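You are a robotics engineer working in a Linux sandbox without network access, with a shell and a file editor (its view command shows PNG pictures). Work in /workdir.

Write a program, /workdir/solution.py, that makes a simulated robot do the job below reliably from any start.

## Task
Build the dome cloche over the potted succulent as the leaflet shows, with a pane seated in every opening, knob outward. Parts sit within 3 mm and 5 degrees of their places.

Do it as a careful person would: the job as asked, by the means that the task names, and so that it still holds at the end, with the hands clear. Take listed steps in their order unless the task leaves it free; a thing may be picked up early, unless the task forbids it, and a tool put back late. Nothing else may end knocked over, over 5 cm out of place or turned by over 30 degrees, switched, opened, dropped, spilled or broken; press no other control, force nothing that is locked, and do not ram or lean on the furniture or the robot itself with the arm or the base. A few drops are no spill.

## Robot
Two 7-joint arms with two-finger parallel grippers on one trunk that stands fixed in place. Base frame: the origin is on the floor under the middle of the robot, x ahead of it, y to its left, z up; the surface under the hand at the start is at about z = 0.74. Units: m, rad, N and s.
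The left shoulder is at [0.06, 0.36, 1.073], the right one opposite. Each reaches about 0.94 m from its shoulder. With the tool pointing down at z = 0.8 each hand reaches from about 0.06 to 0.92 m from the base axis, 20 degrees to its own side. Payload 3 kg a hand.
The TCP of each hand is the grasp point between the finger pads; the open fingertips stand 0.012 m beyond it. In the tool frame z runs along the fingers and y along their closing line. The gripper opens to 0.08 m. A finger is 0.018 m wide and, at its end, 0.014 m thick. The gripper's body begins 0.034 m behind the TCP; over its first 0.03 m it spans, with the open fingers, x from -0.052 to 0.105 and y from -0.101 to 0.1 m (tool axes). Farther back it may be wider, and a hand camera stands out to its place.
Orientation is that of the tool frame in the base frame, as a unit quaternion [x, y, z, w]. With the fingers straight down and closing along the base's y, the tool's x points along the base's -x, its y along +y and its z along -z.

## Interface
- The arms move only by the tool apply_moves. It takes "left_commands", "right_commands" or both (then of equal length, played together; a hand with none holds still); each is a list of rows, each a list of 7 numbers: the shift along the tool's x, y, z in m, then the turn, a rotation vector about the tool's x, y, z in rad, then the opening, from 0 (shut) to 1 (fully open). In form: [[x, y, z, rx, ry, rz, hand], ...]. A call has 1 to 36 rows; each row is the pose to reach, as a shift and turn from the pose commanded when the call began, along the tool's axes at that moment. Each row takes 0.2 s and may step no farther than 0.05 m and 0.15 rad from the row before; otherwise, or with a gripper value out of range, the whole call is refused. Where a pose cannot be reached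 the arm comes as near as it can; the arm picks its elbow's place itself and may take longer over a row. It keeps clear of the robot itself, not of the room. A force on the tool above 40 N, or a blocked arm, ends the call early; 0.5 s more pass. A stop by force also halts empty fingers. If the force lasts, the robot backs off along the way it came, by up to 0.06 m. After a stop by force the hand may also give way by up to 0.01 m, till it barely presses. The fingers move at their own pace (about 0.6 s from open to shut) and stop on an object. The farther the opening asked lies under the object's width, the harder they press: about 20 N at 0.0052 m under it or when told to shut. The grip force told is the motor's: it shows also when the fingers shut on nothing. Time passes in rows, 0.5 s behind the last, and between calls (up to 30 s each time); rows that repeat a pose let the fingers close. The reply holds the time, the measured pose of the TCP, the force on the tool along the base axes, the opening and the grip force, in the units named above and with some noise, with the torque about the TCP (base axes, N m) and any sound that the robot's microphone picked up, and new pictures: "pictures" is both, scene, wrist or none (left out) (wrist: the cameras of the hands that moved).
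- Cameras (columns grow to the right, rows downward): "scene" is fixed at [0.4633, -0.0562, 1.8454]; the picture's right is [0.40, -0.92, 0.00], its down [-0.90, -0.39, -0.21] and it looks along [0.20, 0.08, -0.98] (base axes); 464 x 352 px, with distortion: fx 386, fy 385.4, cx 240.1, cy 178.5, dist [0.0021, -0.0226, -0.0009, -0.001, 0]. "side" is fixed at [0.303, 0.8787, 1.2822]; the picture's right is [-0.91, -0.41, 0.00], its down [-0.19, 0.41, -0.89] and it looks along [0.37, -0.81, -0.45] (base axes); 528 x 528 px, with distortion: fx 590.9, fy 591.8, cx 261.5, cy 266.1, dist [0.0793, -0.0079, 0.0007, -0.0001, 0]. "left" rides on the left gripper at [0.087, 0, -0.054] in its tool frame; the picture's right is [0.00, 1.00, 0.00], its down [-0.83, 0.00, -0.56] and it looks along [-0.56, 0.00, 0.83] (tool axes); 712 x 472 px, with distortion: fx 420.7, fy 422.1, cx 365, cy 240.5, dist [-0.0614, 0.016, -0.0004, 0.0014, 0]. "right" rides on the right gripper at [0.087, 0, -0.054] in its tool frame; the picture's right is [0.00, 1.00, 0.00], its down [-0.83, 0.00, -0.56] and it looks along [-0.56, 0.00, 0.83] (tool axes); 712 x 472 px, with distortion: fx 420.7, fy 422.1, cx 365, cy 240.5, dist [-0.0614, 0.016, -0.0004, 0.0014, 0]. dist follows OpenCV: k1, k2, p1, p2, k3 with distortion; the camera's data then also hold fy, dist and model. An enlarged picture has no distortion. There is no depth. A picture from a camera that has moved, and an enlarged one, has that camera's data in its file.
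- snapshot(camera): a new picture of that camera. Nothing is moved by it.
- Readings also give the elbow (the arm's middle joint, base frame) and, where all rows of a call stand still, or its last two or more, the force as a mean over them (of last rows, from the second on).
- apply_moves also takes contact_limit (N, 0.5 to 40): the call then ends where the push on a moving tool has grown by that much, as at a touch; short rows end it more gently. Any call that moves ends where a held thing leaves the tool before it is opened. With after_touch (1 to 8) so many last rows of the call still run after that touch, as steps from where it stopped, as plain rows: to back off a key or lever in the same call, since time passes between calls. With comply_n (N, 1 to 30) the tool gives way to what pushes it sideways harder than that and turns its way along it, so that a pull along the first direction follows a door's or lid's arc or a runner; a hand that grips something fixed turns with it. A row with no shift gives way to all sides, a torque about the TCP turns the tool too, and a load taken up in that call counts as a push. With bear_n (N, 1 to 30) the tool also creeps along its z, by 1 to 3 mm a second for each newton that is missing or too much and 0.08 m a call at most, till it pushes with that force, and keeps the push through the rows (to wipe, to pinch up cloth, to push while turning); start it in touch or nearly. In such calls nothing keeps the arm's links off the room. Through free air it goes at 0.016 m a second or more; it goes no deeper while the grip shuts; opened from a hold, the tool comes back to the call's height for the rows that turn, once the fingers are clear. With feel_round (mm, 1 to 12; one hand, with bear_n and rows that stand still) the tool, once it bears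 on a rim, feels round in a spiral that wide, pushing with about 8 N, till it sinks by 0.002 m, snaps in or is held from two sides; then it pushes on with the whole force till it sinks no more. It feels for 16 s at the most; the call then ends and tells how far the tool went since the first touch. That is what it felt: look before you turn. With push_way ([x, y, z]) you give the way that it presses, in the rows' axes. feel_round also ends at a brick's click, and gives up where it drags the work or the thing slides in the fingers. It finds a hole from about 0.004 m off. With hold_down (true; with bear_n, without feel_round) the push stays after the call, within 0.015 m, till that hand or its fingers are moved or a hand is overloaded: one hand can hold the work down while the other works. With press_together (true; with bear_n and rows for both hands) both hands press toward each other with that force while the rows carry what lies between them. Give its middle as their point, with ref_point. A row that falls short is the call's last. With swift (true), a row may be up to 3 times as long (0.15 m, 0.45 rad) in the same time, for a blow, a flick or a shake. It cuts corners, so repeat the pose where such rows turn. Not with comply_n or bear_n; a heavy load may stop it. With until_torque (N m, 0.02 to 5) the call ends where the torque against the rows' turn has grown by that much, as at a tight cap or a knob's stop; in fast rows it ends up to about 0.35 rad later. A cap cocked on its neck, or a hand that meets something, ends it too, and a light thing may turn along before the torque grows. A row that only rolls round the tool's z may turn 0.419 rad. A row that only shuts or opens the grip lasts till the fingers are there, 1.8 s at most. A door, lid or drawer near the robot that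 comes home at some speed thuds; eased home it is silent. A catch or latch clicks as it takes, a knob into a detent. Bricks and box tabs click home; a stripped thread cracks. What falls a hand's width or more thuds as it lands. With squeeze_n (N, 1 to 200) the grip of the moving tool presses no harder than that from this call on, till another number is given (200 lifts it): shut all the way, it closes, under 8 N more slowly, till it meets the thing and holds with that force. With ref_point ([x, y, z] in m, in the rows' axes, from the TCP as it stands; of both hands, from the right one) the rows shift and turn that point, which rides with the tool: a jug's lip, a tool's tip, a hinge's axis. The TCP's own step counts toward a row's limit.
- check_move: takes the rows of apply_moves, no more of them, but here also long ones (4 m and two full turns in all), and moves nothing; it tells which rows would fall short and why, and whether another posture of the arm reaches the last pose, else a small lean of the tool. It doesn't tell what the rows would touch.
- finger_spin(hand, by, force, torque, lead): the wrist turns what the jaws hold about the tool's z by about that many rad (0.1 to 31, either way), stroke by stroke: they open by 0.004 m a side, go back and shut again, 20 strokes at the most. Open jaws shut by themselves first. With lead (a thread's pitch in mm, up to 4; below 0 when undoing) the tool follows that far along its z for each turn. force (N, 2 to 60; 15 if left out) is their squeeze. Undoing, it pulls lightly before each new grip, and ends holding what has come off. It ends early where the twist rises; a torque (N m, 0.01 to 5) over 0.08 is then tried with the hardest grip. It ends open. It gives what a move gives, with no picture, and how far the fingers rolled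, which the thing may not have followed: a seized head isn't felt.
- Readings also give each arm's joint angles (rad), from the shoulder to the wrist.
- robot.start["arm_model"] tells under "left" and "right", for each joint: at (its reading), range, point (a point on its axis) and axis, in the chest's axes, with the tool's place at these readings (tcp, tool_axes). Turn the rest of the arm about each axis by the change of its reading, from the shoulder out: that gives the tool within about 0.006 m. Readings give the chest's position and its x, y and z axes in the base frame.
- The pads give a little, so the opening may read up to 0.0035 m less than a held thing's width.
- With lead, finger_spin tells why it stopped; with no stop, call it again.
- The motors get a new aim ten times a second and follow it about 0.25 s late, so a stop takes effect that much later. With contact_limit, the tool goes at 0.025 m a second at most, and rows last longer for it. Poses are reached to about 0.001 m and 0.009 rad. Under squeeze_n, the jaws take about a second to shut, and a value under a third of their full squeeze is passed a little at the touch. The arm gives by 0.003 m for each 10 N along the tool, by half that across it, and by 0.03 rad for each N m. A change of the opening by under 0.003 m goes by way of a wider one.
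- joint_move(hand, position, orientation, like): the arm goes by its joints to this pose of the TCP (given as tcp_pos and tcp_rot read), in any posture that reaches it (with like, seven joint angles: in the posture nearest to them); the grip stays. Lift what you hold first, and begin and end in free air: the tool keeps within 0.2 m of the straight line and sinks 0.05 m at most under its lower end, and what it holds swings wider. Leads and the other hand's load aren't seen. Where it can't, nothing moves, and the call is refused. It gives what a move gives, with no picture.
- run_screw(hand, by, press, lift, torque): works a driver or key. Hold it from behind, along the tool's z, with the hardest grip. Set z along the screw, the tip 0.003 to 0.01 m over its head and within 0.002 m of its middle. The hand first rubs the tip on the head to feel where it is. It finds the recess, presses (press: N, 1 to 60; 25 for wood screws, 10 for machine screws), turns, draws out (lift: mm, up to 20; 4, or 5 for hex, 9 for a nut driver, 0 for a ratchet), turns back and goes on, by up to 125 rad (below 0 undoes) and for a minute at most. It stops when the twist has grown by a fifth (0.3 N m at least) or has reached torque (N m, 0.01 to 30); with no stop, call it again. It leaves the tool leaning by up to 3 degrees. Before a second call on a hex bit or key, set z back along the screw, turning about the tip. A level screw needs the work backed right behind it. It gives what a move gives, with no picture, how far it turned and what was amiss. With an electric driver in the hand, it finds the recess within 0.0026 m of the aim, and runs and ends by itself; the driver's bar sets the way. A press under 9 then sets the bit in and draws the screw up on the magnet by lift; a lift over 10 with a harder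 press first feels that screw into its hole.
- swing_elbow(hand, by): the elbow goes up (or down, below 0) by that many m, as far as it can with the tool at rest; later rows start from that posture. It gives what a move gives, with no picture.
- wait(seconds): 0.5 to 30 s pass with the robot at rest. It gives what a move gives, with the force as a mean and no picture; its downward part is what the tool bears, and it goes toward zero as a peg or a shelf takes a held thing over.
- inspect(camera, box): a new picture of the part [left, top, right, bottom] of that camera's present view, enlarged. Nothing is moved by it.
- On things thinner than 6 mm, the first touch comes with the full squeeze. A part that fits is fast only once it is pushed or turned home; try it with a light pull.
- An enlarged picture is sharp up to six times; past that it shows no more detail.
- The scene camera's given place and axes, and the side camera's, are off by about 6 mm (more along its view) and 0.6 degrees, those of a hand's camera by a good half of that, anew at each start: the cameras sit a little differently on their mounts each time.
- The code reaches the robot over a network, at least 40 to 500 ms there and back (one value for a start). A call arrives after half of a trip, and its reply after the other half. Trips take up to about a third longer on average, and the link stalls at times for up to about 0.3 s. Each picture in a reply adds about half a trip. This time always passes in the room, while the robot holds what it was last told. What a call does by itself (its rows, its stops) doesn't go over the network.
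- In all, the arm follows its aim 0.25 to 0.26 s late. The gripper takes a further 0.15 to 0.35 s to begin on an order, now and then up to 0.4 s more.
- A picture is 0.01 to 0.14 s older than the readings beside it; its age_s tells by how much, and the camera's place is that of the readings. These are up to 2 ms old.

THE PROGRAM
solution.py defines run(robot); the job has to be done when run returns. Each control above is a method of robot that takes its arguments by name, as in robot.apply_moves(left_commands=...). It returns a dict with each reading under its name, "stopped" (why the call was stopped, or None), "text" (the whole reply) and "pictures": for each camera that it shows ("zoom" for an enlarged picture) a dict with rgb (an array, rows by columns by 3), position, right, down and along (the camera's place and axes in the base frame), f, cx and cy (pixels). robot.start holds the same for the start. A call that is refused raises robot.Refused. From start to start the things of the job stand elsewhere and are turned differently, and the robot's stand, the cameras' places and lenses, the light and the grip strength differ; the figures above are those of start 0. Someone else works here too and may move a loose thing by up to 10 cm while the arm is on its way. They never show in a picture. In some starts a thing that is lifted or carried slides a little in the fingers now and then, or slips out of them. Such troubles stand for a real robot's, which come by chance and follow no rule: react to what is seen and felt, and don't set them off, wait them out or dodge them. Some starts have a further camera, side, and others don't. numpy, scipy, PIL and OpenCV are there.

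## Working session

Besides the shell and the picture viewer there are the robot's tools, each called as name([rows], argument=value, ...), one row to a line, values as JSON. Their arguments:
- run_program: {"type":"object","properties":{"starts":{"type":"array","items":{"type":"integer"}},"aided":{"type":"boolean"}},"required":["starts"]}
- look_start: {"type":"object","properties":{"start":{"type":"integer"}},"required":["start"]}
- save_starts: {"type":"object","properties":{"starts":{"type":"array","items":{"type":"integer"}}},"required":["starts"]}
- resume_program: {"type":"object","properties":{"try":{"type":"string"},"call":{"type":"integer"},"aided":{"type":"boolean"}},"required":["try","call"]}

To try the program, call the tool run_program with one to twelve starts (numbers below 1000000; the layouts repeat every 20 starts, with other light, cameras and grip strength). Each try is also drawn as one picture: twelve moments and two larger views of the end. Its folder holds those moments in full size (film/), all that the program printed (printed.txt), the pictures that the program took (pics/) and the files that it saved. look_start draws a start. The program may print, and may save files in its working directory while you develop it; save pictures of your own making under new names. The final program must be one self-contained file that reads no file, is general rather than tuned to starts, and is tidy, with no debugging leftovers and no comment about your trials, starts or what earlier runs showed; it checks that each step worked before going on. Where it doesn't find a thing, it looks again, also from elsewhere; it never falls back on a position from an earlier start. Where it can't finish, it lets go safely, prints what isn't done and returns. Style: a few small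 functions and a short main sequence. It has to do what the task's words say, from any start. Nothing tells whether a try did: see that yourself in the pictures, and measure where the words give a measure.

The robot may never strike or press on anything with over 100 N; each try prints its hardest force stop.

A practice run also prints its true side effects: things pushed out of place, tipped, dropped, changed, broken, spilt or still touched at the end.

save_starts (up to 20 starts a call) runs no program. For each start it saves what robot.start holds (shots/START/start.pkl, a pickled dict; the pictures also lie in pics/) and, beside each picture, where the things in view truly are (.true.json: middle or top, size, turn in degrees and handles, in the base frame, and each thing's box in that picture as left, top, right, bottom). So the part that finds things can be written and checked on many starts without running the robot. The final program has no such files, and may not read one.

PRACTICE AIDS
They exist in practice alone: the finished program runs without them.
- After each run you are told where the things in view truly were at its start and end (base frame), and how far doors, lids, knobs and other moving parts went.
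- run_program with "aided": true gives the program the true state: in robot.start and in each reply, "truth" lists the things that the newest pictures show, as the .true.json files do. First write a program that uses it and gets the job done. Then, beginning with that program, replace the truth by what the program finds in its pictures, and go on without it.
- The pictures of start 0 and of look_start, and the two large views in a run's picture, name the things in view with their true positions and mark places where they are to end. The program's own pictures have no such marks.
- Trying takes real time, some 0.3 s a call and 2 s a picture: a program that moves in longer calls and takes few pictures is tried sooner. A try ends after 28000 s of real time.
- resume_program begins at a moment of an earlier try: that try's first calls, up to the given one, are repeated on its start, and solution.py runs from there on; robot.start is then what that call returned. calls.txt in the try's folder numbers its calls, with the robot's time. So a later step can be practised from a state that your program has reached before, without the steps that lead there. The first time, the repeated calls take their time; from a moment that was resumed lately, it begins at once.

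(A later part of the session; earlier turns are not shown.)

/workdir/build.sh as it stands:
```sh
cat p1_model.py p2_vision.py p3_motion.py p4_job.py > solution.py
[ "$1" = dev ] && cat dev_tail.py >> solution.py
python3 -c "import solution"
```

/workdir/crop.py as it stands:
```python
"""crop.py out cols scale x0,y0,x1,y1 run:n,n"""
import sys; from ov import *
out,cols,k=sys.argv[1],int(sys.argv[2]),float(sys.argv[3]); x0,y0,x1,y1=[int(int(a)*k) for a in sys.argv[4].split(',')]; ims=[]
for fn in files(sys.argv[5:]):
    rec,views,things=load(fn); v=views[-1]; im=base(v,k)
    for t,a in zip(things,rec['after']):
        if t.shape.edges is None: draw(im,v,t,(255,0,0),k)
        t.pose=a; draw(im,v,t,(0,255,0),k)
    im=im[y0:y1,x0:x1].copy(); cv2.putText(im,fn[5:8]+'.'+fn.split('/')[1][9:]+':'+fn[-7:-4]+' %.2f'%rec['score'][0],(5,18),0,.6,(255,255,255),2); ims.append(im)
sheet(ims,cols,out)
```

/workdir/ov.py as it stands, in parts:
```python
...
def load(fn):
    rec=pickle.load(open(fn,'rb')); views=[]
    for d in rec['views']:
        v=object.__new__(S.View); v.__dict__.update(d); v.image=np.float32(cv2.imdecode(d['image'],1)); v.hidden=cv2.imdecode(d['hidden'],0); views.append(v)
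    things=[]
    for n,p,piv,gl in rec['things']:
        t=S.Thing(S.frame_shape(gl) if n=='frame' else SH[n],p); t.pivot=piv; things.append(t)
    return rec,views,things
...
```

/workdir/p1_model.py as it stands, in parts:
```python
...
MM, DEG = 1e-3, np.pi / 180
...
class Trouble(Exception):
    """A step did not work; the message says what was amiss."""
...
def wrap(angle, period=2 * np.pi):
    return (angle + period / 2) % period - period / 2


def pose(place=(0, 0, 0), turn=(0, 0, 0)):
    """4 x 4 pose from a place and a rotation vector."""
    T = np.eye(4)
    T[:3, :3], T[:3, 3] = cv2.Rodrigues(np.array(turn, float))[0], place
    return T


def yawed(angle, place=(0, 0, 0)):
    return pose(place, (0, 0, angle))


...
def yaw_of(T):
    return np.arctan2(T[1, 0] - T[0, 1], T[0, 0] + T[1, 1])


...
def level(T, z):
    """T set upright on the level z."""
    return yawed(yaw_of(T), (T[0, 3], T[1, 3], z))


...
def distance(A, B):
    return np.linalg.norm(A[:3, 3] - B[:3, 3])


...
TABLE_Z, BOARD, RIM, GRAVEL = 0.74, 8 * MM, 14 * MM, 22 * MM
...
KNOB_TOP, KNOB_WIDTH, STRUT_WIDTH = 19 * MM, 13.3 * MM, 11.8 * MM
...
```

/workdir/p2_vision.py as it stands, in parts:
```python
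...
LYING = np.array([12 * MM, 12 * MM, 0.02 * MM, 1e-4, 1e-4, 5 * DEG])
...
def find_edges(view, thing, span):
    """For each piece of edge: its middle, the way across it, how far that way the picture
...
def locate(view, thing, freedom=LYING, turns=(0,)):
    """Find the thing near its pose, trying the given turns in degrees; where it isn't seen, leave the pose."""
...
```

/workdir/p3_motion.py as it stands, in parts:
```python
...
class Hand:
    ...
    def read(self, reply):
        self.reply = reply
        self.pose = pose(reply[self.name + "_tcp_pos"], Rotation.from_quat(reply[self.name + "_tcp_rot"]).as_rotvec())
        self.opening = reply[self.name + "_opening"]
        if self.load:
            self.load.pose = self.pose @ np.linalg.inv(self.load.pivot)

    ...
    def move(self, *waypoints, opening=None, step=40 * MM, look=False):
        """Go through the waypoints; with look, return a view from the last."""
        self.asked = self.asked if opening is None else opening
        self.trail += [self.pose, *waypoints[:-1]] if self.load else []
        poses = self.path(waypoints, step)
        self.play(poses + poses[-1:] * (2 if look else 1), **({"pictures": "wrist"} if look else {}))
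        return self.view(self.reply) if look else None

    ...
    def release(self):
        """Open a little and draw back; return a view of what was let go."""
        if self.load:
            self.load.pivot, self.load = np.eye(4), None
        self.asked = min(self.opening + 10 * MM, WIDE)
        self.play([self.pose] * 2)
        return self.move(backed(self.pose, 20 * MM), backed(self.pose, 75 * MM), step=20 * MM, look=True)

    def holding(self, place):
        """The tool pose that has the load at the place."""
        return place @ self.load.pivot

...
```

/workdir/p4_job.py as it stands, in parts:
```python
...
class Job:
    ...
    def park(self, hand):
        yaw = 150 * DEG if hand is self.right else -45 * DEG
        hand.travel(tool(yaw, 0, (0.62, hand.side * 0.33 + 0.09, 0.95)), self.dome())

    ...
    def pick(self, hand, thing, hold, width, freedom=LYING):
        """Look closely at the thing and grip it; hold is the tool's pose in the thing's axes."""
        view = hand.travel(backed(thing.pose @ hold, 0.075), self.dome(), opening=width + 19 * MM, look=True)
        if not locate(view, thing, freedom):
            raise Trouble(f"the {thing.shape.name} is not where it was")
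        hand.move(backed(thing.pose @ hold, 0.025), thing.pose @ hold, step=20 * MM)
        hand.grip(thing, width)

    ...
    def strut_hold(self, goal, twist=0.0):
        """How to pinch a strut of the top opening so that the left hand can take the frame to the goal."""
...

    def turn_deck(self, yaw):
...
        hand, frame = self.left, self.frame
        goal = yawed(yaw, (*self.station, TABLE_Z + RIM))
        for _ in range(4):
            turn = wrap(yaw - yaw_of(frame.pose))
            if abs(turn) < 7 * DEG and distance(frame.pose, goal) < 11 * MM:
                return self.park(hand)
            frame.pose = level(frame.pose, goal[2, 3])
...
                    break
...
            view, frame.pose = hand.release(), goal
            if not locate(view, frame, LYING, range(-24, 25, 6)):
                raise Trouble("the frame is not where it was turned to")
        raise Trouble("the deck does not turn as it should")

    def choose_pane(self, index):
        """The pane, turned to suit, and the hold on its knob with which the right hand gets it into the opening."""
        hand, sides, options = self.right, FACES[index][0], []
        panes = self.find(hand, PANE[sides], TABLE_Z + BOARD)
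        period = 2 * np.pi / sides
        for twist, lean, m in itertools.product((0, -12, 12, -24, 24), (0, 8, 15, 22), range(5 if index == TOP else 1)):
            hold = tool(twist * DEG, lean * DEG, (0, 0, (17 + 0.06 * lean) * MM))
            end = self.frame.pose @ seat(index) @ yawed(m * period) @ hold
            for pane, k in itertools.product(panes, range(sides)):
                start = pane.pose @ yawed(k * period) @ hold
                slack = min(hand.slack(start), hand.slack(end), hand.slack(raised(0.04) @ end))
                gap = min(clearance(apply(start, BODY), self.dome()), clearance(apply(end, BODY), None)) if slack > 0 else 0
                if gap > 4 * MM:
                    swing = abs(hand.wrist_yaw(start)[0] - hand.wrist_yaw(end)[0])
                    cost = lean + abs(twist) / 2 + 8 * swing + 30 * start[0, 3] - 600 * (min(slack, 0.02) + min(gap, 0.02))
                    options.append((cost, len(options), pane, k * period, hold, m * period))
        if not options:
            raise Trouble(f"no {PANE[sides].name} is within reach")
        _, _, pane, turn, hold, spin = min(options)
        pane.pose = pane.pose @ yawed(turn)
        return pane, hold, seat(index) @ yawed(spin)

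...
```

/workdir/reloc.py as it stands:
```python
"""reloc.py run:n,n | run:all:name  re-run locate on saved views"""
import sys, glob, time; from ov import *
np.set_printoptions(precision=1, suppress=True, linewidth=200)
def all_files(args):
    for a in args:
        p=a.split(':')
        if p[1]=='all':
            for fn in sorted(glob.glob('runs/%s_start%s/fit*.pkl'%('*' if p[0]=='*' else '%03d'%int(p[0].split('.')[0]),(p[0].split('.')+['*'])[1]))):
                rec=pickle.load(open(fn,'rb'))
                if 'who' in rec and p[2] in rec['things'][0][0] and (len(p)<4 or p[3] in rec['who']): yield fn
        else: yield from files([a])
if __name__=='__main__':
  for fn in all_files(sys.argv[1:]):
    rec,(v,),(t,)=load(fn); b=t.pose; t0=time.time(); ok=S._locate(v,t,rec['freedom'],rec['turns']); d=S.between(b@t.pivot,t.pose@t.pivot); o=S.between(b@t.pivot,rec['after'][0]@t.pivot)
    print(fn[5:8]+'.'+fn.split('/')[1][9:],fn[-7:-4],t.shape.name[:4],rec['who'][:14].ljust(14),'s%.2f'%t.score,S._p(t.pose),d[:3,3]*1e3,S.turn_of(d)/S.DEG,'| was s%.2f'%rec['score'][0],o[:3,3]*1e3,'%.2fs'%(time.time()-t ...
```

```bash
cd /workdir && python3 - <<'E'
s=open('p4_job.py').read()
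old=s[s.index("    def turn_deck("):s.index("    def choose_pane")]
new='''    def turn_deck(self, yaw):
        """Turn the deck by a strut. The strut twists in the fingers and parts them; the hand turns that much more."""
        hand, frame = self.left, self.frame
        goal = yawed(yaw, (*self.station, TABLE_Z + RIM))
        for _ in range(4):
            turn = wrap(yaw - yaw_of(frame.pose))
            if abs(turn) < 7 * DEG and distance(frame.pose, goal) < 11 * MM:
                return self.park(hand)
            frame.pose = level(frame.pose, goal[2, 3])
            self.pick(hand, frame, self.strut_hold(goal, np.sign(turn) * 32 * DEG), STRUT_WIDTH)
            start, turn, pinch, twist = frame.pose, wrap(yaw - yaw_of(frame.pose)), hand.opening, 0.0
            hand.move(*[hand.holding(pose(share * (goal - start)[:3, 3]) @ start @ yawed(share * turn))
                        for share in np.linspace(0, 1, int(abs(turn) / 0.08) + 4)])
            for _ in range(5):
                felt = np.sign(turn) * min((hand.opening - pinch) / (18 * MM), 35 * DEG)
                if abs(felt - twist) < 3 * DEG:
                    break
                twist = felt
                hand.move(hand.holding(goal) @ yawed(-twist))
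            view, frame.pose = hand.release(), goal
            if not locate(view, frame, LYING, range(-24, 25, 6)):
                raise Trouble("the frame is not where it was turned to")
        raise Trouble("the deck does not turn as it should")

'''
s=s.replace(old,new).replace("        self.twist = 18 * DEG\n","").replace("        self.twist = 30 * DEG\n","")
open('p4_job.py','w').write(s)
E
sh build.sh dev
```

```text
(no output)
```

run_program(starts=[0,1], aided=true)

```text
start 0: the program ran to its end; ended at 194 s after 70 calls; force stops 0; side effects: none; picture: runs/008_start0/film.png
truly, at the start (base frame, m): cloche deck middle [0.763, 0.124, 0.751], turned -101.0 degrees; dome frame middle [0.74, 0.389, 0.792], turned -91.0 degrees; potted succulent middle [0.886, -0.114, 0.776], turned 85.0 degrees; five-sided pane middle [0.721, -0.192, 0.757], turned 85.0 degrees; six-sided pane middle [0.65, -0.094, 0.757], turned 122.0 degrees; six-sided pane middle [0.635, -0.272, 0.757], turned 109.0 degrees; six-sided pane middle [0.8, -0.196, 0.757], turned 118.0 degrees; six-sided pane middle [0.871, -0.292, 0.757], turned 115.0 degrees; six-sided pane middle [0.714, -0.278, 0.757], turned 122.0 degrees; five-sided pane middle [0.642, -0.186, 0.757], turned 79.0 degrees; five-sided pane middle [0.729, -0.104, 0.757], turned 88.0 degrees; five-sided pane middle [0.807, -0.11, 0.757], turned 85.0 degrees; five-sided pane middle [0.793, -0.288, 0.757], turned 92.0 degrees; five-sided pane middle [0.878, -0.206, 0.757], turned 79.0 degrees; dome pane board middle [0.761, -0.193, 0.744], turned -95.0 degrees; cloche leaflet middle [1.064, 0.054, 0.873], turned -91.0 degrees
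truly, at the end (base frame, m): cloche deck middle [0.764, 0.126, 0.751], turned -4.0 degrees; dome frame middle [0.76, 0.126, 0.806], turned -2.0 degrees; potted succulent middle [0.764, 0.126, 0.782], turned -171.0 degrees; five-sided pane middle [0.658, -0.188, 0.757], turned 83.0 degrees; six-sided pane middle [0.65, -0.094, 0.757], turned 122.0 degrees; six-sided pane middle [0.635, -0.272, 0.757], turned 109.0 degrees; six-sided pane middle [0.8, -0.196, 0.757], turned 118.0 degrees; six-sided pane middle [0.871, -0.292, 0.757], turned 115.0 degrees; six-sided pane middle [0.714, -0.278, 0.757], turned 122.0 degrees; five-sided pane middle [0.731, 0.032, 0.8], turned 168.0 degrees; five-sided pane middle [0.729, -0.104, 0.757], turned 88.0 degrees; five-sided pane middle [0.807, -0.11, 0.757], turned 85.0 degrees; five-sided pane middle [0.793, -0.288, 0.757], turned 92.0 degrees; five-sided pane middle [0.878, -0.206, 0.757], turned 79.0 degrees; dome pane board middle [0.761, -0.193, 0.744], turned -95.0 degrees; cloche leaflet middle [1.064, 0.054, 0.873], turned -91.0 degrees
 -0.8 -0.6] M0.03 q[ 0.1  0.8  0.3  1.5 -0.3  0.9 -1.7] 
t168 l grip<pick<turn_deck n2 [737.6 147.  849.9] y-125.1 t0.0 e[ 0.   0.4 -0.3] op11.8/20 F[ 1.8 -0.8  0.5] M0.07 q[ 0.1  0.8  0.3  1.5 -0.3  0.9 -1.7] 
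t172 l move<turn_deck<glaze n19 [739.6 110.1 849.3] y-59.0 t0.3 e[1.2 0.1 0.6] op19.8/20 F[-1.2  0.6 -0.4] M0.52 q[ 0.3  0.8  0.1  1.4 -0.1  0.9 -0.6] 
t175 l move<turn_deck<glaze n5 [741.  108.2 849.8] y-32.3 t0.3 e[-1.1 -0.3  0.1] op20.6/20 F[ 1.7  0.4 -2. ] M0.46 q[ 0.3  0.8  0.   1.4 -0.   0.9 -0.2] 
t178 l release<turn_deck<glaze n2 [740.8 108.1 850.8] y-31.3 t0.4 e[ 0.1 -0.2 -1. ] op30.5/0 F[ 0.1 -0.2 -0.1] M0.03 q[ 0.3  0.8  0.   1.4 -0.   0.9 -0.2] 
t180 l move<release<turn_deck n7 [740.3 108.  925.9] y-31.3 t0.4 e[-0.1 -0.4 -0.1] op30.5/0 F[-0.1  0.2  0.7] M0.04 q[ 0.3  0.7  0.   1.4 -0.   1.  -0.2] 
  LOC 35 fram ok s0.80 [764.3 126.2 754. ] y105.7 t0.0 moved [ 1.3  0.4 -0. ] [ 0.  -0.   1.7] (turn_deck<glaze)
t184 l move<travel<park n10 [621.1 419.8 950.2] y-45.2 t0.4 e[-0.9  0.6 -0.2] op30.5/0 F[-0.6 -0.6  0. ] M0.04 q[-0.1  0.2 -0.1  2.1  0.   0.8 -0.9] 
t187 r move<travel<look n9 [ 752.5 -181.8 1069.3] y175.0 t24.8 e[1.5 0.7 0.3] op23.1/0 F[-0.7 -0.1 -0.6] M0.05 q[ 0.3  0.3 -0.   1.8 -0.2  0.7 -2.6] 
  LOC 39 five NO s0.23 [ 801.3 -193.   748. ] y-6.6 t0.0 moved [-0.  0.  0.] [0. 0. 0.] (find<choose_pane)
t190 r move<travel<pick n8 [ 720.8 -192.4  839.3] y157.4 t0.3 e[0.1 2.1 0.7] op32.4/0 F[ 0.7 -1.3  0.1] M0.02 q[ 0.2  0.7  0.   1.7 -0.   0.8 -2.5] 
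  LOC 42 five ok s0.91 [ 720.6 -189.5  748. ] y157.4 t0.0 moved [ 1.3 -0.5  0. ] [-0. -0.  0.] (pick<glaze)
t192 r move<pick<glaze n6 [ 720.7 -188.6  764.9] y157.4 t0.1 e[-0.2 -0.9  0.1] op32.4/0 F[0.9 1.  0.4] M0.03 q[ 0.2  0.8  0.   1.6 -0.   0.7 -2.5] 
t194 r grip<pick<glaze n2 [ 720.7 -188.7  765. ] y157.4 t0.1 e[ 0.   0.1 -0.1] op0.1/15 F[0.1 1.  0.1] M0.04 q[ 0.2  0.8  0.   1.6 -0.   0.7 -2.5] 
Traceback (most recent call last):
  File "solution.py", line 934, in run
    try: _run(robot)
         ~~~~^^^^^^^
  File "solution.py", line 884, in run
    job.glaze(index, yaw)
    ~~~~~~~~~^^^^^^^^^^^^
  File "solution.py", line 853, in glaze
    self.pick(hand, pane, hold, KNOB_WIDTH)
    ~~~~~~~~~^^^^^^^^^^^^^^^^^^^^^^^^^^^^^^
  File "solution.py", line 723, in pick
    hand.grip(thing, width)
    ~~~~~~~~~^^^^^^^^^^^^^^
  File "solution.py", line 618, in grip
    raise Trouble(f"the fingers missed the {thing.shape.name}")
<run_path>.Trouble: the fingers missed the five-sided pane
END

start 1: the program ran to its end; ended at 46 s after 13 calls; force stops 0; side effects: none; picture: runs/008_start1/film.png
truly, at the start (base frame, m): cloche deck middle [0.794, 0.11, 0.751], turned -88.0 degrees; dome frame middle [0.716, 0.401, 0.792], turned -89.0 degrees; potted succulent middle [0.871, -0.101, 0.776], turned 89.0 degrees; five-sided pane middle [0.711, -0.19, 0.757], turned 89.0 degrees; six-sided pane middle [0.634, -0.097, 0.757], turned 126.0 degrees; six-sided pane middle [0.631, -0.275, 0.757], turned 113.0 degrees; six-sided pane middle [0.791, -0.188, 0.757], turned 122.0 degrees; six-sided pane middle [0.868, -0.279, 0.757], turned 119.0 degrees; six-sided pane middle [0.71, -0.276, 0.757], turned 126.0 degrees; five-sided pane middle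 [0.632, -0.189, 0.757], turned 83.0 degrees; five-sided pane middle [0.713, -0.101, 0.757], turned 92.0 degrees; five-sided pane middle [0.792, -0.102, 0.757], turned 89.0 degrees; five-sided pane middle [0.79, -0.28, 0.757], turned 96.0 degrees; five-sided pane middle [0.869, -0.192, 0.757], turned 83.0 degrees; dome pane board middle [0.751, -0.188, 0.744], turned -91.0 degrees
truly, at the end (base frame, m): cloche deck middle [0.794, 0.11, 0.751], turned -88.0 degrees; dome frame middle [0.716, 0.401, 0.792], turned -89.0 degrees; potted succulent middle [0.871, -0.101, 0.776], turned 89.0 degrees; five-sided pane middle [0.711, -0.19, 0.757], turned 89.0 degrees; six-sided pane middle [0.634, -0.097, 0.757], turned 126.0 degrees; six-sided pane middle [0.631, -0.275, 0.757], turned 113.0 degrees; six-sided pane middle [0.791, -0.188, 0.757], turned 122.0 degrees; six-sided pane middle [0.868, -0.279, 0.757], turned 119.0 degrees; six-sided pane middle [0.71, -0.276, 0.757], turned 126.0 degrees; five-sided pane middle [0.632, -0.189, 0.757], turned 83.0 degrees; five-sided pane middle [0.713, -0.101, 0.757], turned 92.0 degrees; five-sided pane middle [0.792, -0.102, 0.757], turned 89.0 degrees; five-sided pane middle [0.79, -0.28, 0.757], turned 96.0 degrees; five-sided pane middle [0.869, -0.192, 0.757], turned 83.0 degrees; dome pane board middle [0.751, -0.188, 0.744], turned -91.0 degrees; cloche leaflet middle [1.098, 0.106, 0.873], turned -96.0 degrees
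1] y-60.1 t5.0 e[ 1.1 -1.3  0.2] op79.9/0 F[0.  0.2 0.7] M0.03 q[ 0.3  1.   0.1  1.  -0.2  1.2 -0.6] 
t11 l move<travel<look n11 [820.9 151.5 965.3] y-119.9 t10.0 e[-0.1  0.2  0. ] op79.9/0 F[ 0.1 -0.8 -0.7] M0.02 q[ 0.2  0.9  0.2  0.9 -0.4  1.3 -1.7] 
t14 l move<travel<look n12 [761.3 107.9 849.4] y-175.1 t29.9 e[-1.   0.2 -0.7] op79.9/0 F[0.5 0.1 0.5] M0.03 q[ 0.2  0.8  0.2  1.7 -0.9  0.4 -2. ] 
  MOUNT 2 [ 1.5 -5.   2. ] [-5.9 -5.1  0.3] [795.  110.3 740. ] y19.7 t0.0 [1.0]
t19 l move<travel<park n22 [620.1 421.3 950.9] y-45.0 t0.1 e[ 0.8  1.  -0.9] op79.9/0 F[-0.1  0.7  0.2] M0.03 q[-0.1  0.2  0.   2.1  0.   0.8 -0.9] 
t25 r move<travel<look n28 [ 751.8 -182.1 1068.7] y175.1 t24.9 e[0.7 1.1 0.5] op80.0/0 F[-0.3  0.3 -0.4] M0.01 q[-0.   0.3  0.3  1.8 -0.4  0.7 -2.5] 
t32 r move<travel<look n27 [ 708.5 -168.4 1018.9] y0.0 t9.6 e[0.3 1.4 0.1] op80.0/0 F[ 0.2 -0.3 -0.2] M0.03 q[ 0.3  0.6 -0.   1.4  0.1  1.4  0.3] 
t35 r move<travel<look n11 [ 777.8 -167.3  881.6] y60.1 t15.0 e[ 1.  -0.3  0.9] op80.0/0 F[0.  0.3 0.9] M0.03 q[ 0.3  1.   0.1  1.  -0.2  1.4 -0.7] 
t38 r move<travel<look n12 [ 807.2 -224.5  967.9] y119.9 t5.0 e[-1.5  0.3  0.5] op80.0/0 F[-0.6  0.5 -0.8] M0.04 q[ 0.   0.8  0.3  1.2 -0.3  1.2 -1.8] 
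t41 r move<travel<look n13 [ 742.1 -167.3  858.1] y175.0 t30.0 e[ 1.5  0.4 -0.1] op80.0/0 F[ 0.3  0.1 -0.4] M0.05 q[ 0.1  0.7  0.1  1.8 -1.   0.3 -2. ] 
  MOUNT 8 [ 0.4 -1.1  6. ] [-0.4  1.4 -0.2] [792.2 -99.4 748. ] y17.1 t0.0 [1.0, 0.98, 1.0, 1.0, 1.0]
t43 r move<travel<look n8 [ 748.5 -180.2 1070.2] y174.8 t25.1 e[-1.8 -0.5 -2.3] op80.0/0 F[ 0.  -0.2 -0.3] M0.06 q[-0.1  0.3  0.5  1.8 -0.5  0.7 -2.5] 
  LOC 9 pot ok s0.67 [ 871.8 -100.5  747.3] y-5.3 t0.0 moved [ 0.3  1.2 -0.7] [ 0.  -0.  -5.3] (find<place_pot)
t46 r move<travel<pick n9 [ 831.5 -110.3  838.9] y-164.9 t34.7 e[ 0.4 -0.9  2.2] op64.7/0 F[ 0.   0.3 -0.3] M0.04 q[ 0.   1.   0.3  1.4 -0.8  0.2 -2.5] 
  LOC 10 pot NO s0.38 [ 871.8 -100.5  748. ] y0.0 t0.0 moved [0. 0. 0.] [0. 0. 0.] (pick<place_pot)
Traceback (most recent call last):
  File "solution.py", line 934, in run
    try: _run(robot)
         ~~~~^^^^^^^
  File "solution.py", line 881, in run
    job.place_pot()
    ~~~~~~~~~~~~~^^
  File "solution.py", line 780, in place_pot
    self.pick(hand, pot, holds[0], 46 * MM, ROUND)
    ~~~~~~~~~^^^^^^^^^^^^^^^^^^^^^^^^^^^^^^^^^^^^^
  File "solution.py", line 721, in pick
    raise Trouble(f"the {thing.shape.name} is not where it was")
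<run_path>.Trouble: the pot is not where it was
END
```

```bash
cd /workdir; sh build.sh dev; python3 ov.py v/a.png 2 1 8.1:9,10 7.1:10,11 8.0:$(grep -o "LOC [0-9]* pot" runs/008_start0/printed.txt | awk '{print $2}' | sed -n 2,3p | paste -sd,); grep "LOC.*pot" runs/00[78]*/printed.txt | cut -c1-170
```

```text
runs/007_start0/printed.txt:  LOC 11 pot ok s0.64 [ 886.5 -113.3  746. ] y-9.7 t0.0 moved [ 0.7  1.3 -2. ] [ 0.  -0.  -9.7] (find<place_pot)
runs/007_start0/printed.txt:  LOC 12 pot ok s0.79 [ 886.5 -114.7  748. ] y-0.0 t0.0 moved [-0.  -1.3 -0. ] [ 0. -0. -0.] (pick<place_pot)
runs/007_start0/printed.txt:  LOC 13 pot ok s0.80 [769.   69.8 776.2] y7.7 t0.2 moved [-0.6 -0.9 -0. ] [ 0. -0.  0.] (measure<insert)
runs/007_start0/printed.txt:  LOC 15 pot ok s0.96 [763.1 124.2 753.6] y7.3 t0.0 moved [ 0.1  0.3 -0. ] [ 0. -0. -0.] (place_pot<run)
runs/007_start1/printed.txt:  LOC 9 pot ok s0.69 [ 871.6 -100.2  747. ] y7.3 t0.0 moved [ 0.5  0.9 -1. ] [ 0.  -0.   7.3] (find<place_pot)
runs/007_start1/printed.txt:  LOC 10 pot ok s0.62 [ 870.7 -100.1  748. ] y-0.0 t0.0 moved [-0.8  0.1 -0. ] [ 0. -0. -0.] (pick<place_pot)
runs/007_start1/printed.txt:  LOC 11 pot ok s0.71 [799.2  55.7 774.3] y4.6 t0.2 moved [-0.6  0.3  0.2] [ 0. -0. -0.] (measure<insert)
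runs/007_start1/printed.txt:  LOC 13 pot ok s0.96 [794.8 110.3 753.9] y4.5 t0.1 moved [ 0.3 -0.5 -0. ] [-0.  0. -0.] (place_pot<run)
runs/008_start0/printed.txt:  LOC 10 pot ok s0.69 [ 886.7 -113.6  746.2] y-5.4 t0.0 moved [ 0.8  1.3 -1.8] [ 0.  -0.  -5.4] (find<place_pot)
runs/008_start0/printed.txt:  LOC 11 pot ok s0.62 [ 886.3 -114.5  748. ] y-0.0 t0.0 moved [-0.4 -0.9 -0. ] [ 0. -0. -0.] (pick<place_pot)
runs/008_start0/printed.txt:  LOC 12 pot ok s0.76 [770.5  71.6 776.1] y7.2 t0.3 moved [-0.4 -1.4  0.4] [-0. -0. -0.] (measure<insert)
runs/008_start0/printed.txt:  LOC 14 pot ok s0.96 [763.1 124.2 753.6] y7.3 t0.0 moved [-0.2  0.2 -0. ] [ 0. -0. -0.] (place_pot<run)
runs/008_start1/printed.txt:  LOC 9 pot ok s0.67 [ 871.8 -100.5  747.3] y-5.3 t0.0 moved [ 0.3  1.2 -0.7] [ 0.  -0.  -5.3] (find<place_pot)
runs/008_start1/printed.txt:  LOC 10 pot NO s0.38 [ 871.8 -100.5  748. ] y0.0 t0.0 moved [0. 0. 0.] [0. 0. 0.] (pick<place_pot)
```

View /workdir/v/a.png

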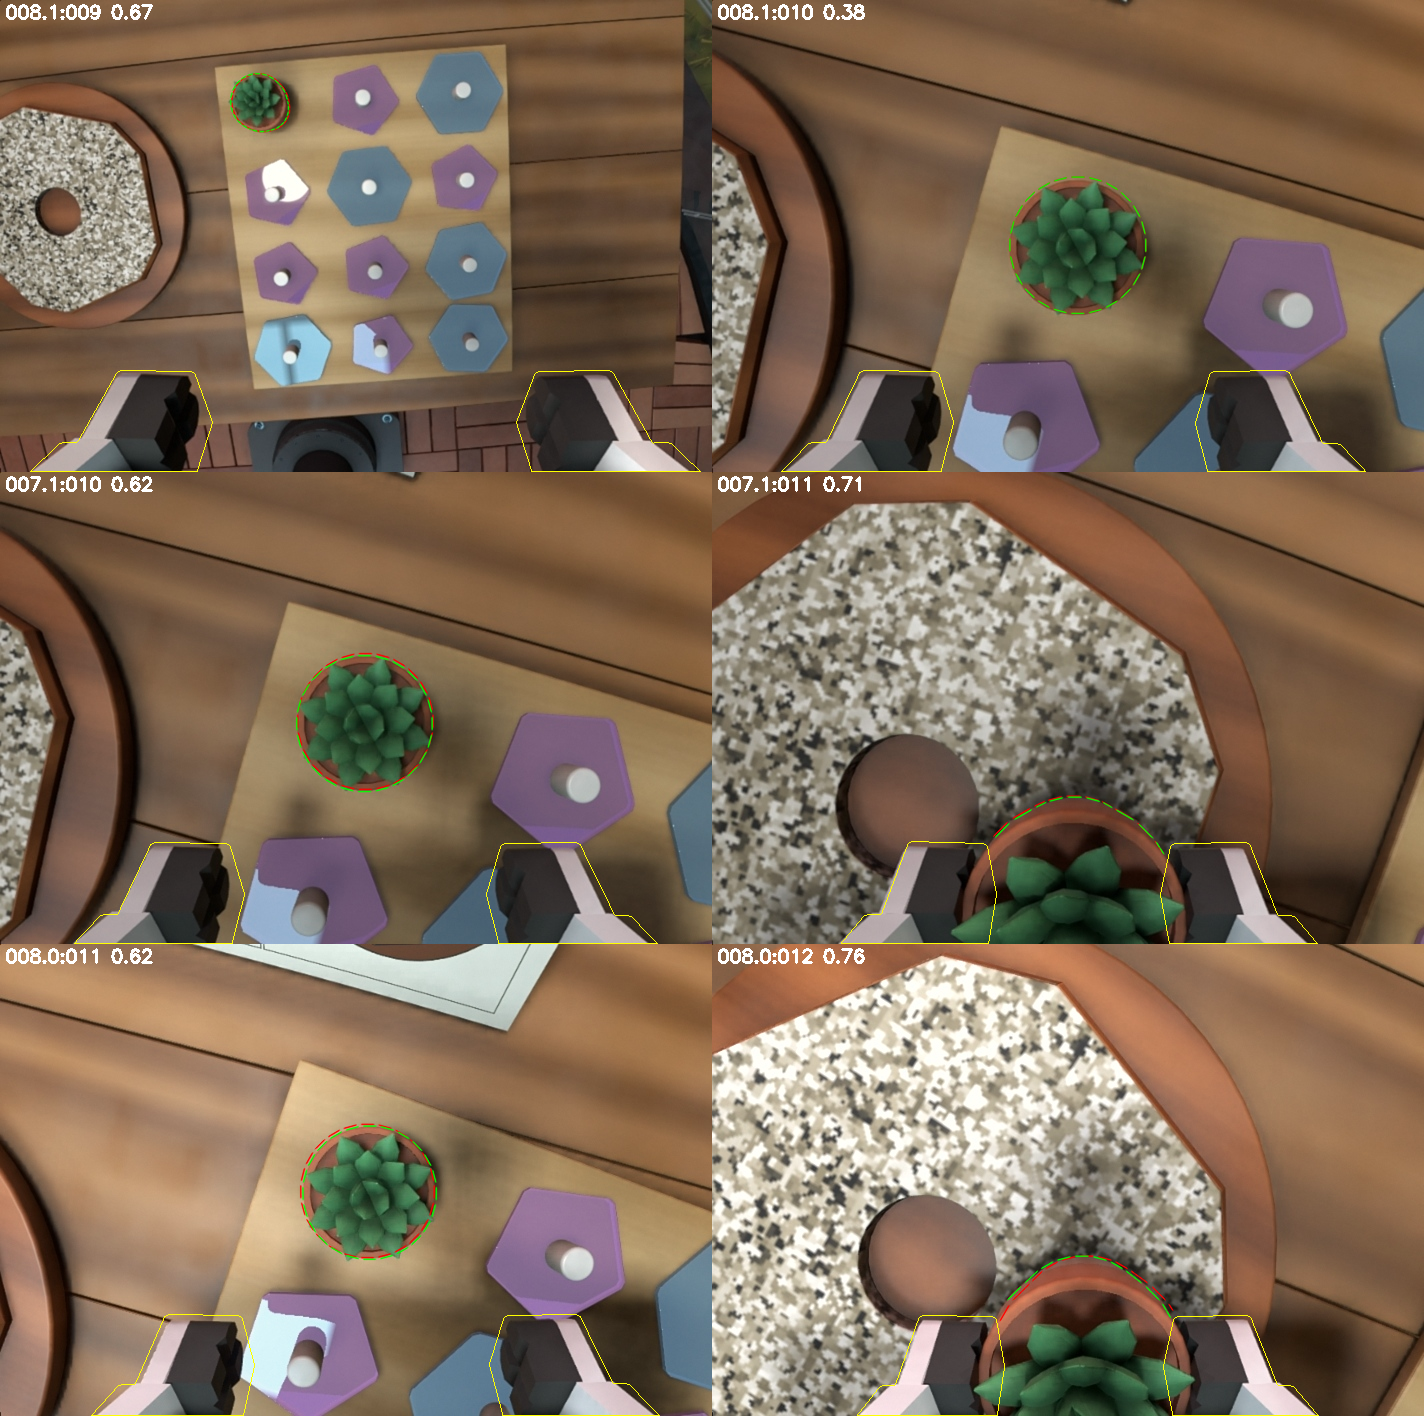

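```bash
cd /workdir && cat > t_pot.py <<'E'
from reloc import *
for fn in all_files(sys.argv[1:]):
    rec,(v,),(t,)=load(fn); t.pose=rec['after'][0]
    _,_,off,size=S.find_edges(v,t,1.5e-3)
    print(fn[5:],rec['who'][:8],'%.2f'%rec['score'][0],'px %.2f'%(size.mean()*1e3),np.round(off*1e3,1))
E
python3 t_pot.py '*:all:pot' | cut -c1-220 | tail -24; python3 crop.py v/a.png 2 4 280,160,450,330 8.1:10 8.0:11
```

```text
005_start0/fit015.pkl find<pla 0.63 px 1.02 [-0.   nan  nan  nan  nan  nan -0.9  nan  nan  nan  nan  0.3  0.2  0.1  0.2  0.9  1.  -1.4 -0.3 -0.6  0.  -0.   0.1  0.3  0.5  0.1  0.  -0.4 -0.5 -0.6 -0.7 -0.3 -0.   0.2  0.  
005_start0/fit016.pkl pick<pla 0.96 px 0.36 [-0.2 -0.1  0.1  0.7 -0.2 -0.2  nan -0.2 -0.2 -0.1 -0.3  nan -0.1 -0.2  nan -0.2 -0.1  0.1 -0.2 -0.2 -0.2 -0.3 -0.2 -0.2]
005_start0/fit017.pkl measure< 0.73 px 0.27 [-0.1  0.6  0.4  0.2 -0.8  0.1  0.2 -0.5  0.2 -1.1 -0.9  0.1  0.3 -0.4 -0. ]
005_start0/fit019.pkl measure< 0.82 px 0.26 [-0.2 -0.3  0.4  0.3 -0.9 -0.   0.3 -0.2  0.3 -0.9 -0.6 -0.6  0.4 -0.2  0.1]
005_start0/fit021.pkl place_po 0.96 px 0.36 [-0.1 -0.1  0.1 -0.  -0.1 -0.  -0.1 -0.1  nan -0.  -0.1 -0.  -0.1 -0.1  0.  -0.1 -0.1  0.2 -0.1 -0.2  0.2  0.  -0.1 -0.1]
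005_start0/fit025.pkl measure< 0.37 px 0.43 [ 0.3  0.7  1.2  0.4 -0.3  nan -0.6  nan  nan  nan  nan  0.9  nan -1.4 -1.1 -1.3 -1.1 -1.  -1.3  0.3  0.7  1.2  1.3  nan  1.   0.8  0.8  1.   1.3  nan  nan  nan  nan  nan -0.4 
006_start0/fit008.pkl find<pla 0.63 px 0.86 [ 0.  -0.1 -0.1 -0.  -0.8 -1.6  nan -1.4 -0.5  0.   0.2  0.2  0.2  0.2  0.3  0.3  0.1  0.3  0.2  1.3  0.   0.1  nan -0.   nan  nan -0.1  nan -0.1  0.1  nan  0.2  0.9  0.8  1.4 
006_start0/fit009.pkl pick<pla 0.88 px 0.35 [-0.2  0.1  0.3  0.5 -0.2 -0.2 -0.1 -0.2 -0.2 -0.1 -0.2  nan -0.1 -0.2  nan -0.2 -0.2  0.2 -0.1 -0.1 -0.1 -0.2 -0.2 -0.1]
006_start0/fit010.pkl measure< 0.82 px 0.26 [-0.2 -0.1  0.3  0.2  0.2 -0.8  0.4 -0.4 -0.6 -0.8 -0.3 -0.1  0.4  0.5 -0.1 -0.4]
006_start0/fit012.pkl place_po 0.96 px 0.36 [-0.2 -0.2 -0.  -0.  -0.1  nan -0.1 -0.1  0.1 -0.  -0.3 -0.2 -0.2 -0.2  nan -0.  -0.2 -0.1 -0.2 -0.2  0.1  0.1 -0.1 -0.1]
007_start0/fit011.pkl find<pla 0.64 px 0.86 [ 0.8  0.8  0.6  0.5 -0.3 -1.2  0.6 -1.5 -0.8 -0.   0.1  0.1  0.1  0.1  0.4  0.3  0.2  0.2  0.1  0.8  0.1 -0.   nan -0.3  nan  nan -0.3  nan  0.1  0.2  1.   0.5  1.   1.2  1.7 
007_start0/fit012.pkl pick<pla 0.79 px 0.35 [-0.2 -0.1 -0.   0.4 -0.3  nan -0.2 -0.3 -0.3 -0.2 -0.3  nan -0.2 -0.2  nan -0.1 -0.   0.2 -0.  -0.  -0.  -0.1 -0.1 -0.1]
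007_start0/fit013.pkl measure< 0.80 px 0.27 [ 0.1  0.  -0.1  0.3 -0.7 -0.8  0.3 -0.5 -0.6 -0.8 -0.3 -0.1 -0.2 -0.2  0.2]
007_start0/fit015.pkl place_po 0.96 px 0.36 [-0.1 -0.1  0.  -0.  -0.2 -0.1 -0.1 -0.2  0.1  0.1 -0.2 -0.2 -0.2 -0.2  nan -0.1 -0.3  0.  -0.2 -0.1  0.1  0.2 -0.2 -0.2]
007_start1/fit009.pkl find<pla 0.69 px 0.85 [-1.   0.6 -0.6  0.3 -1.3 -0.6 -0.4  0.1  0.5  0.5  0.4  0.3  0.2  0.1  0.1  nan  0.2  0.5  nan -0.2  nan  nan -0.2  nan -0.   0.4  0.8  0.2  0.5  1.   1.2  0.9 -0.  -0.1 -0.1 
007_start1/fit010.pkl pick<pla 0.62 px 0.34 [-0.2 -0.1  nan -0.2 -0.1  nan -0.2 -0.3  nan -0.3 -0.3  nan -0.3 -0.3  nan -0.2 -0.2  nan -0.2 -0.1  nan -0.1 -0.1  nan]
007_start1/fit011.pkl measure< 0.71 px 0.25 [-0.2  0.4  0.1 -0.1 -0.   0.2 -0.6 -0.7 -0.6  0.3 -0.4 -0.2 -0.1  0.7 -0.  -0.2 -0.1]
007_start1/fit013.pkl place_po 0.96 px 0.36 [-0.2 -0.2  nan -0.2 -0.1  nan -0.2 -0.2 -0.1 -0.2 -0.1  0.  -0.2 -0.3  0.1 -0.2 -0.3  0.1 -0.2  0.   0.1 -0.2 -0.   nan]
008_start0/fit010.pkl find<pla 0.69 px 0.86 [ 0.5  0.4  0.3  0.1 -1.  -1.3 -1.7 -0.6 -0.3  0.1  0.2  0.3  0.2  0.4  0.4  0.1  0.2 -0.   0.4  0.8 -0.5  nan  nan -0.3  nan -0.3  nan  nan  0.   0.8  0.6  0.5  1.4  1.6  1.7 
008_start0/fit011.pkl pick<pla 0.62 px 0.35 [-0.2  0.   0.3  0.5 -0.1 -0.4 -0.2 -0.4 -0.4 -0.3 -0.4  nan -0.3 -0.3  nan -0.2 -0.1  0.2 -0.  -0.   0.  -0.1 -0.  -0.1]
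008_start0/fit012.pkl measure< 0.76 px 0.26 [ 0.6  0.4  0.2  0.  -0.9 -0.9  0.3  0.2 -0.5 -0.8 -0.2 -0.2 -0.1 -0.2  0.4 -0.1 -0. ]
008_start0/fit014.pkl place_po 0.96 px 0.37 [-0.1 -0.1  0.   0.  -0.1 -0.1 -0.1 -0.1  0.   0.  -0.2 -0.3 -0.2 -0.2  nan -0.  -0.2  0.1 -0.2 -0.1  0.1  0.1 -0.2 -0.2]
008_start1/fit009.pkl find<pla 0.67 px 0.86 [ 0.4  0.4 -1.9 -1.5 -0.3  0.3  0.4  0.3  0.2  0.2  0.3  0.3 -0.1  0.2  0.6  1.   0.1  nan -0.1  nan  nan -0.3  nan -0.1  0.   0.8  0.4  1.4  1.2  0.5  0.4 -0.3 -0.4 -0.6 -1.  
008_start1/fit010.pkl pick<pla 0.38 px 0.34 [-1.2 -1.1  nan -0.8 -0.6  nan -0.2 -0.   nan  0.3  0.5  nan  0.5  0.5  nan  0.3  0.1  nan -0.4 -0.6  nan -1.  -1.1  nan]
```

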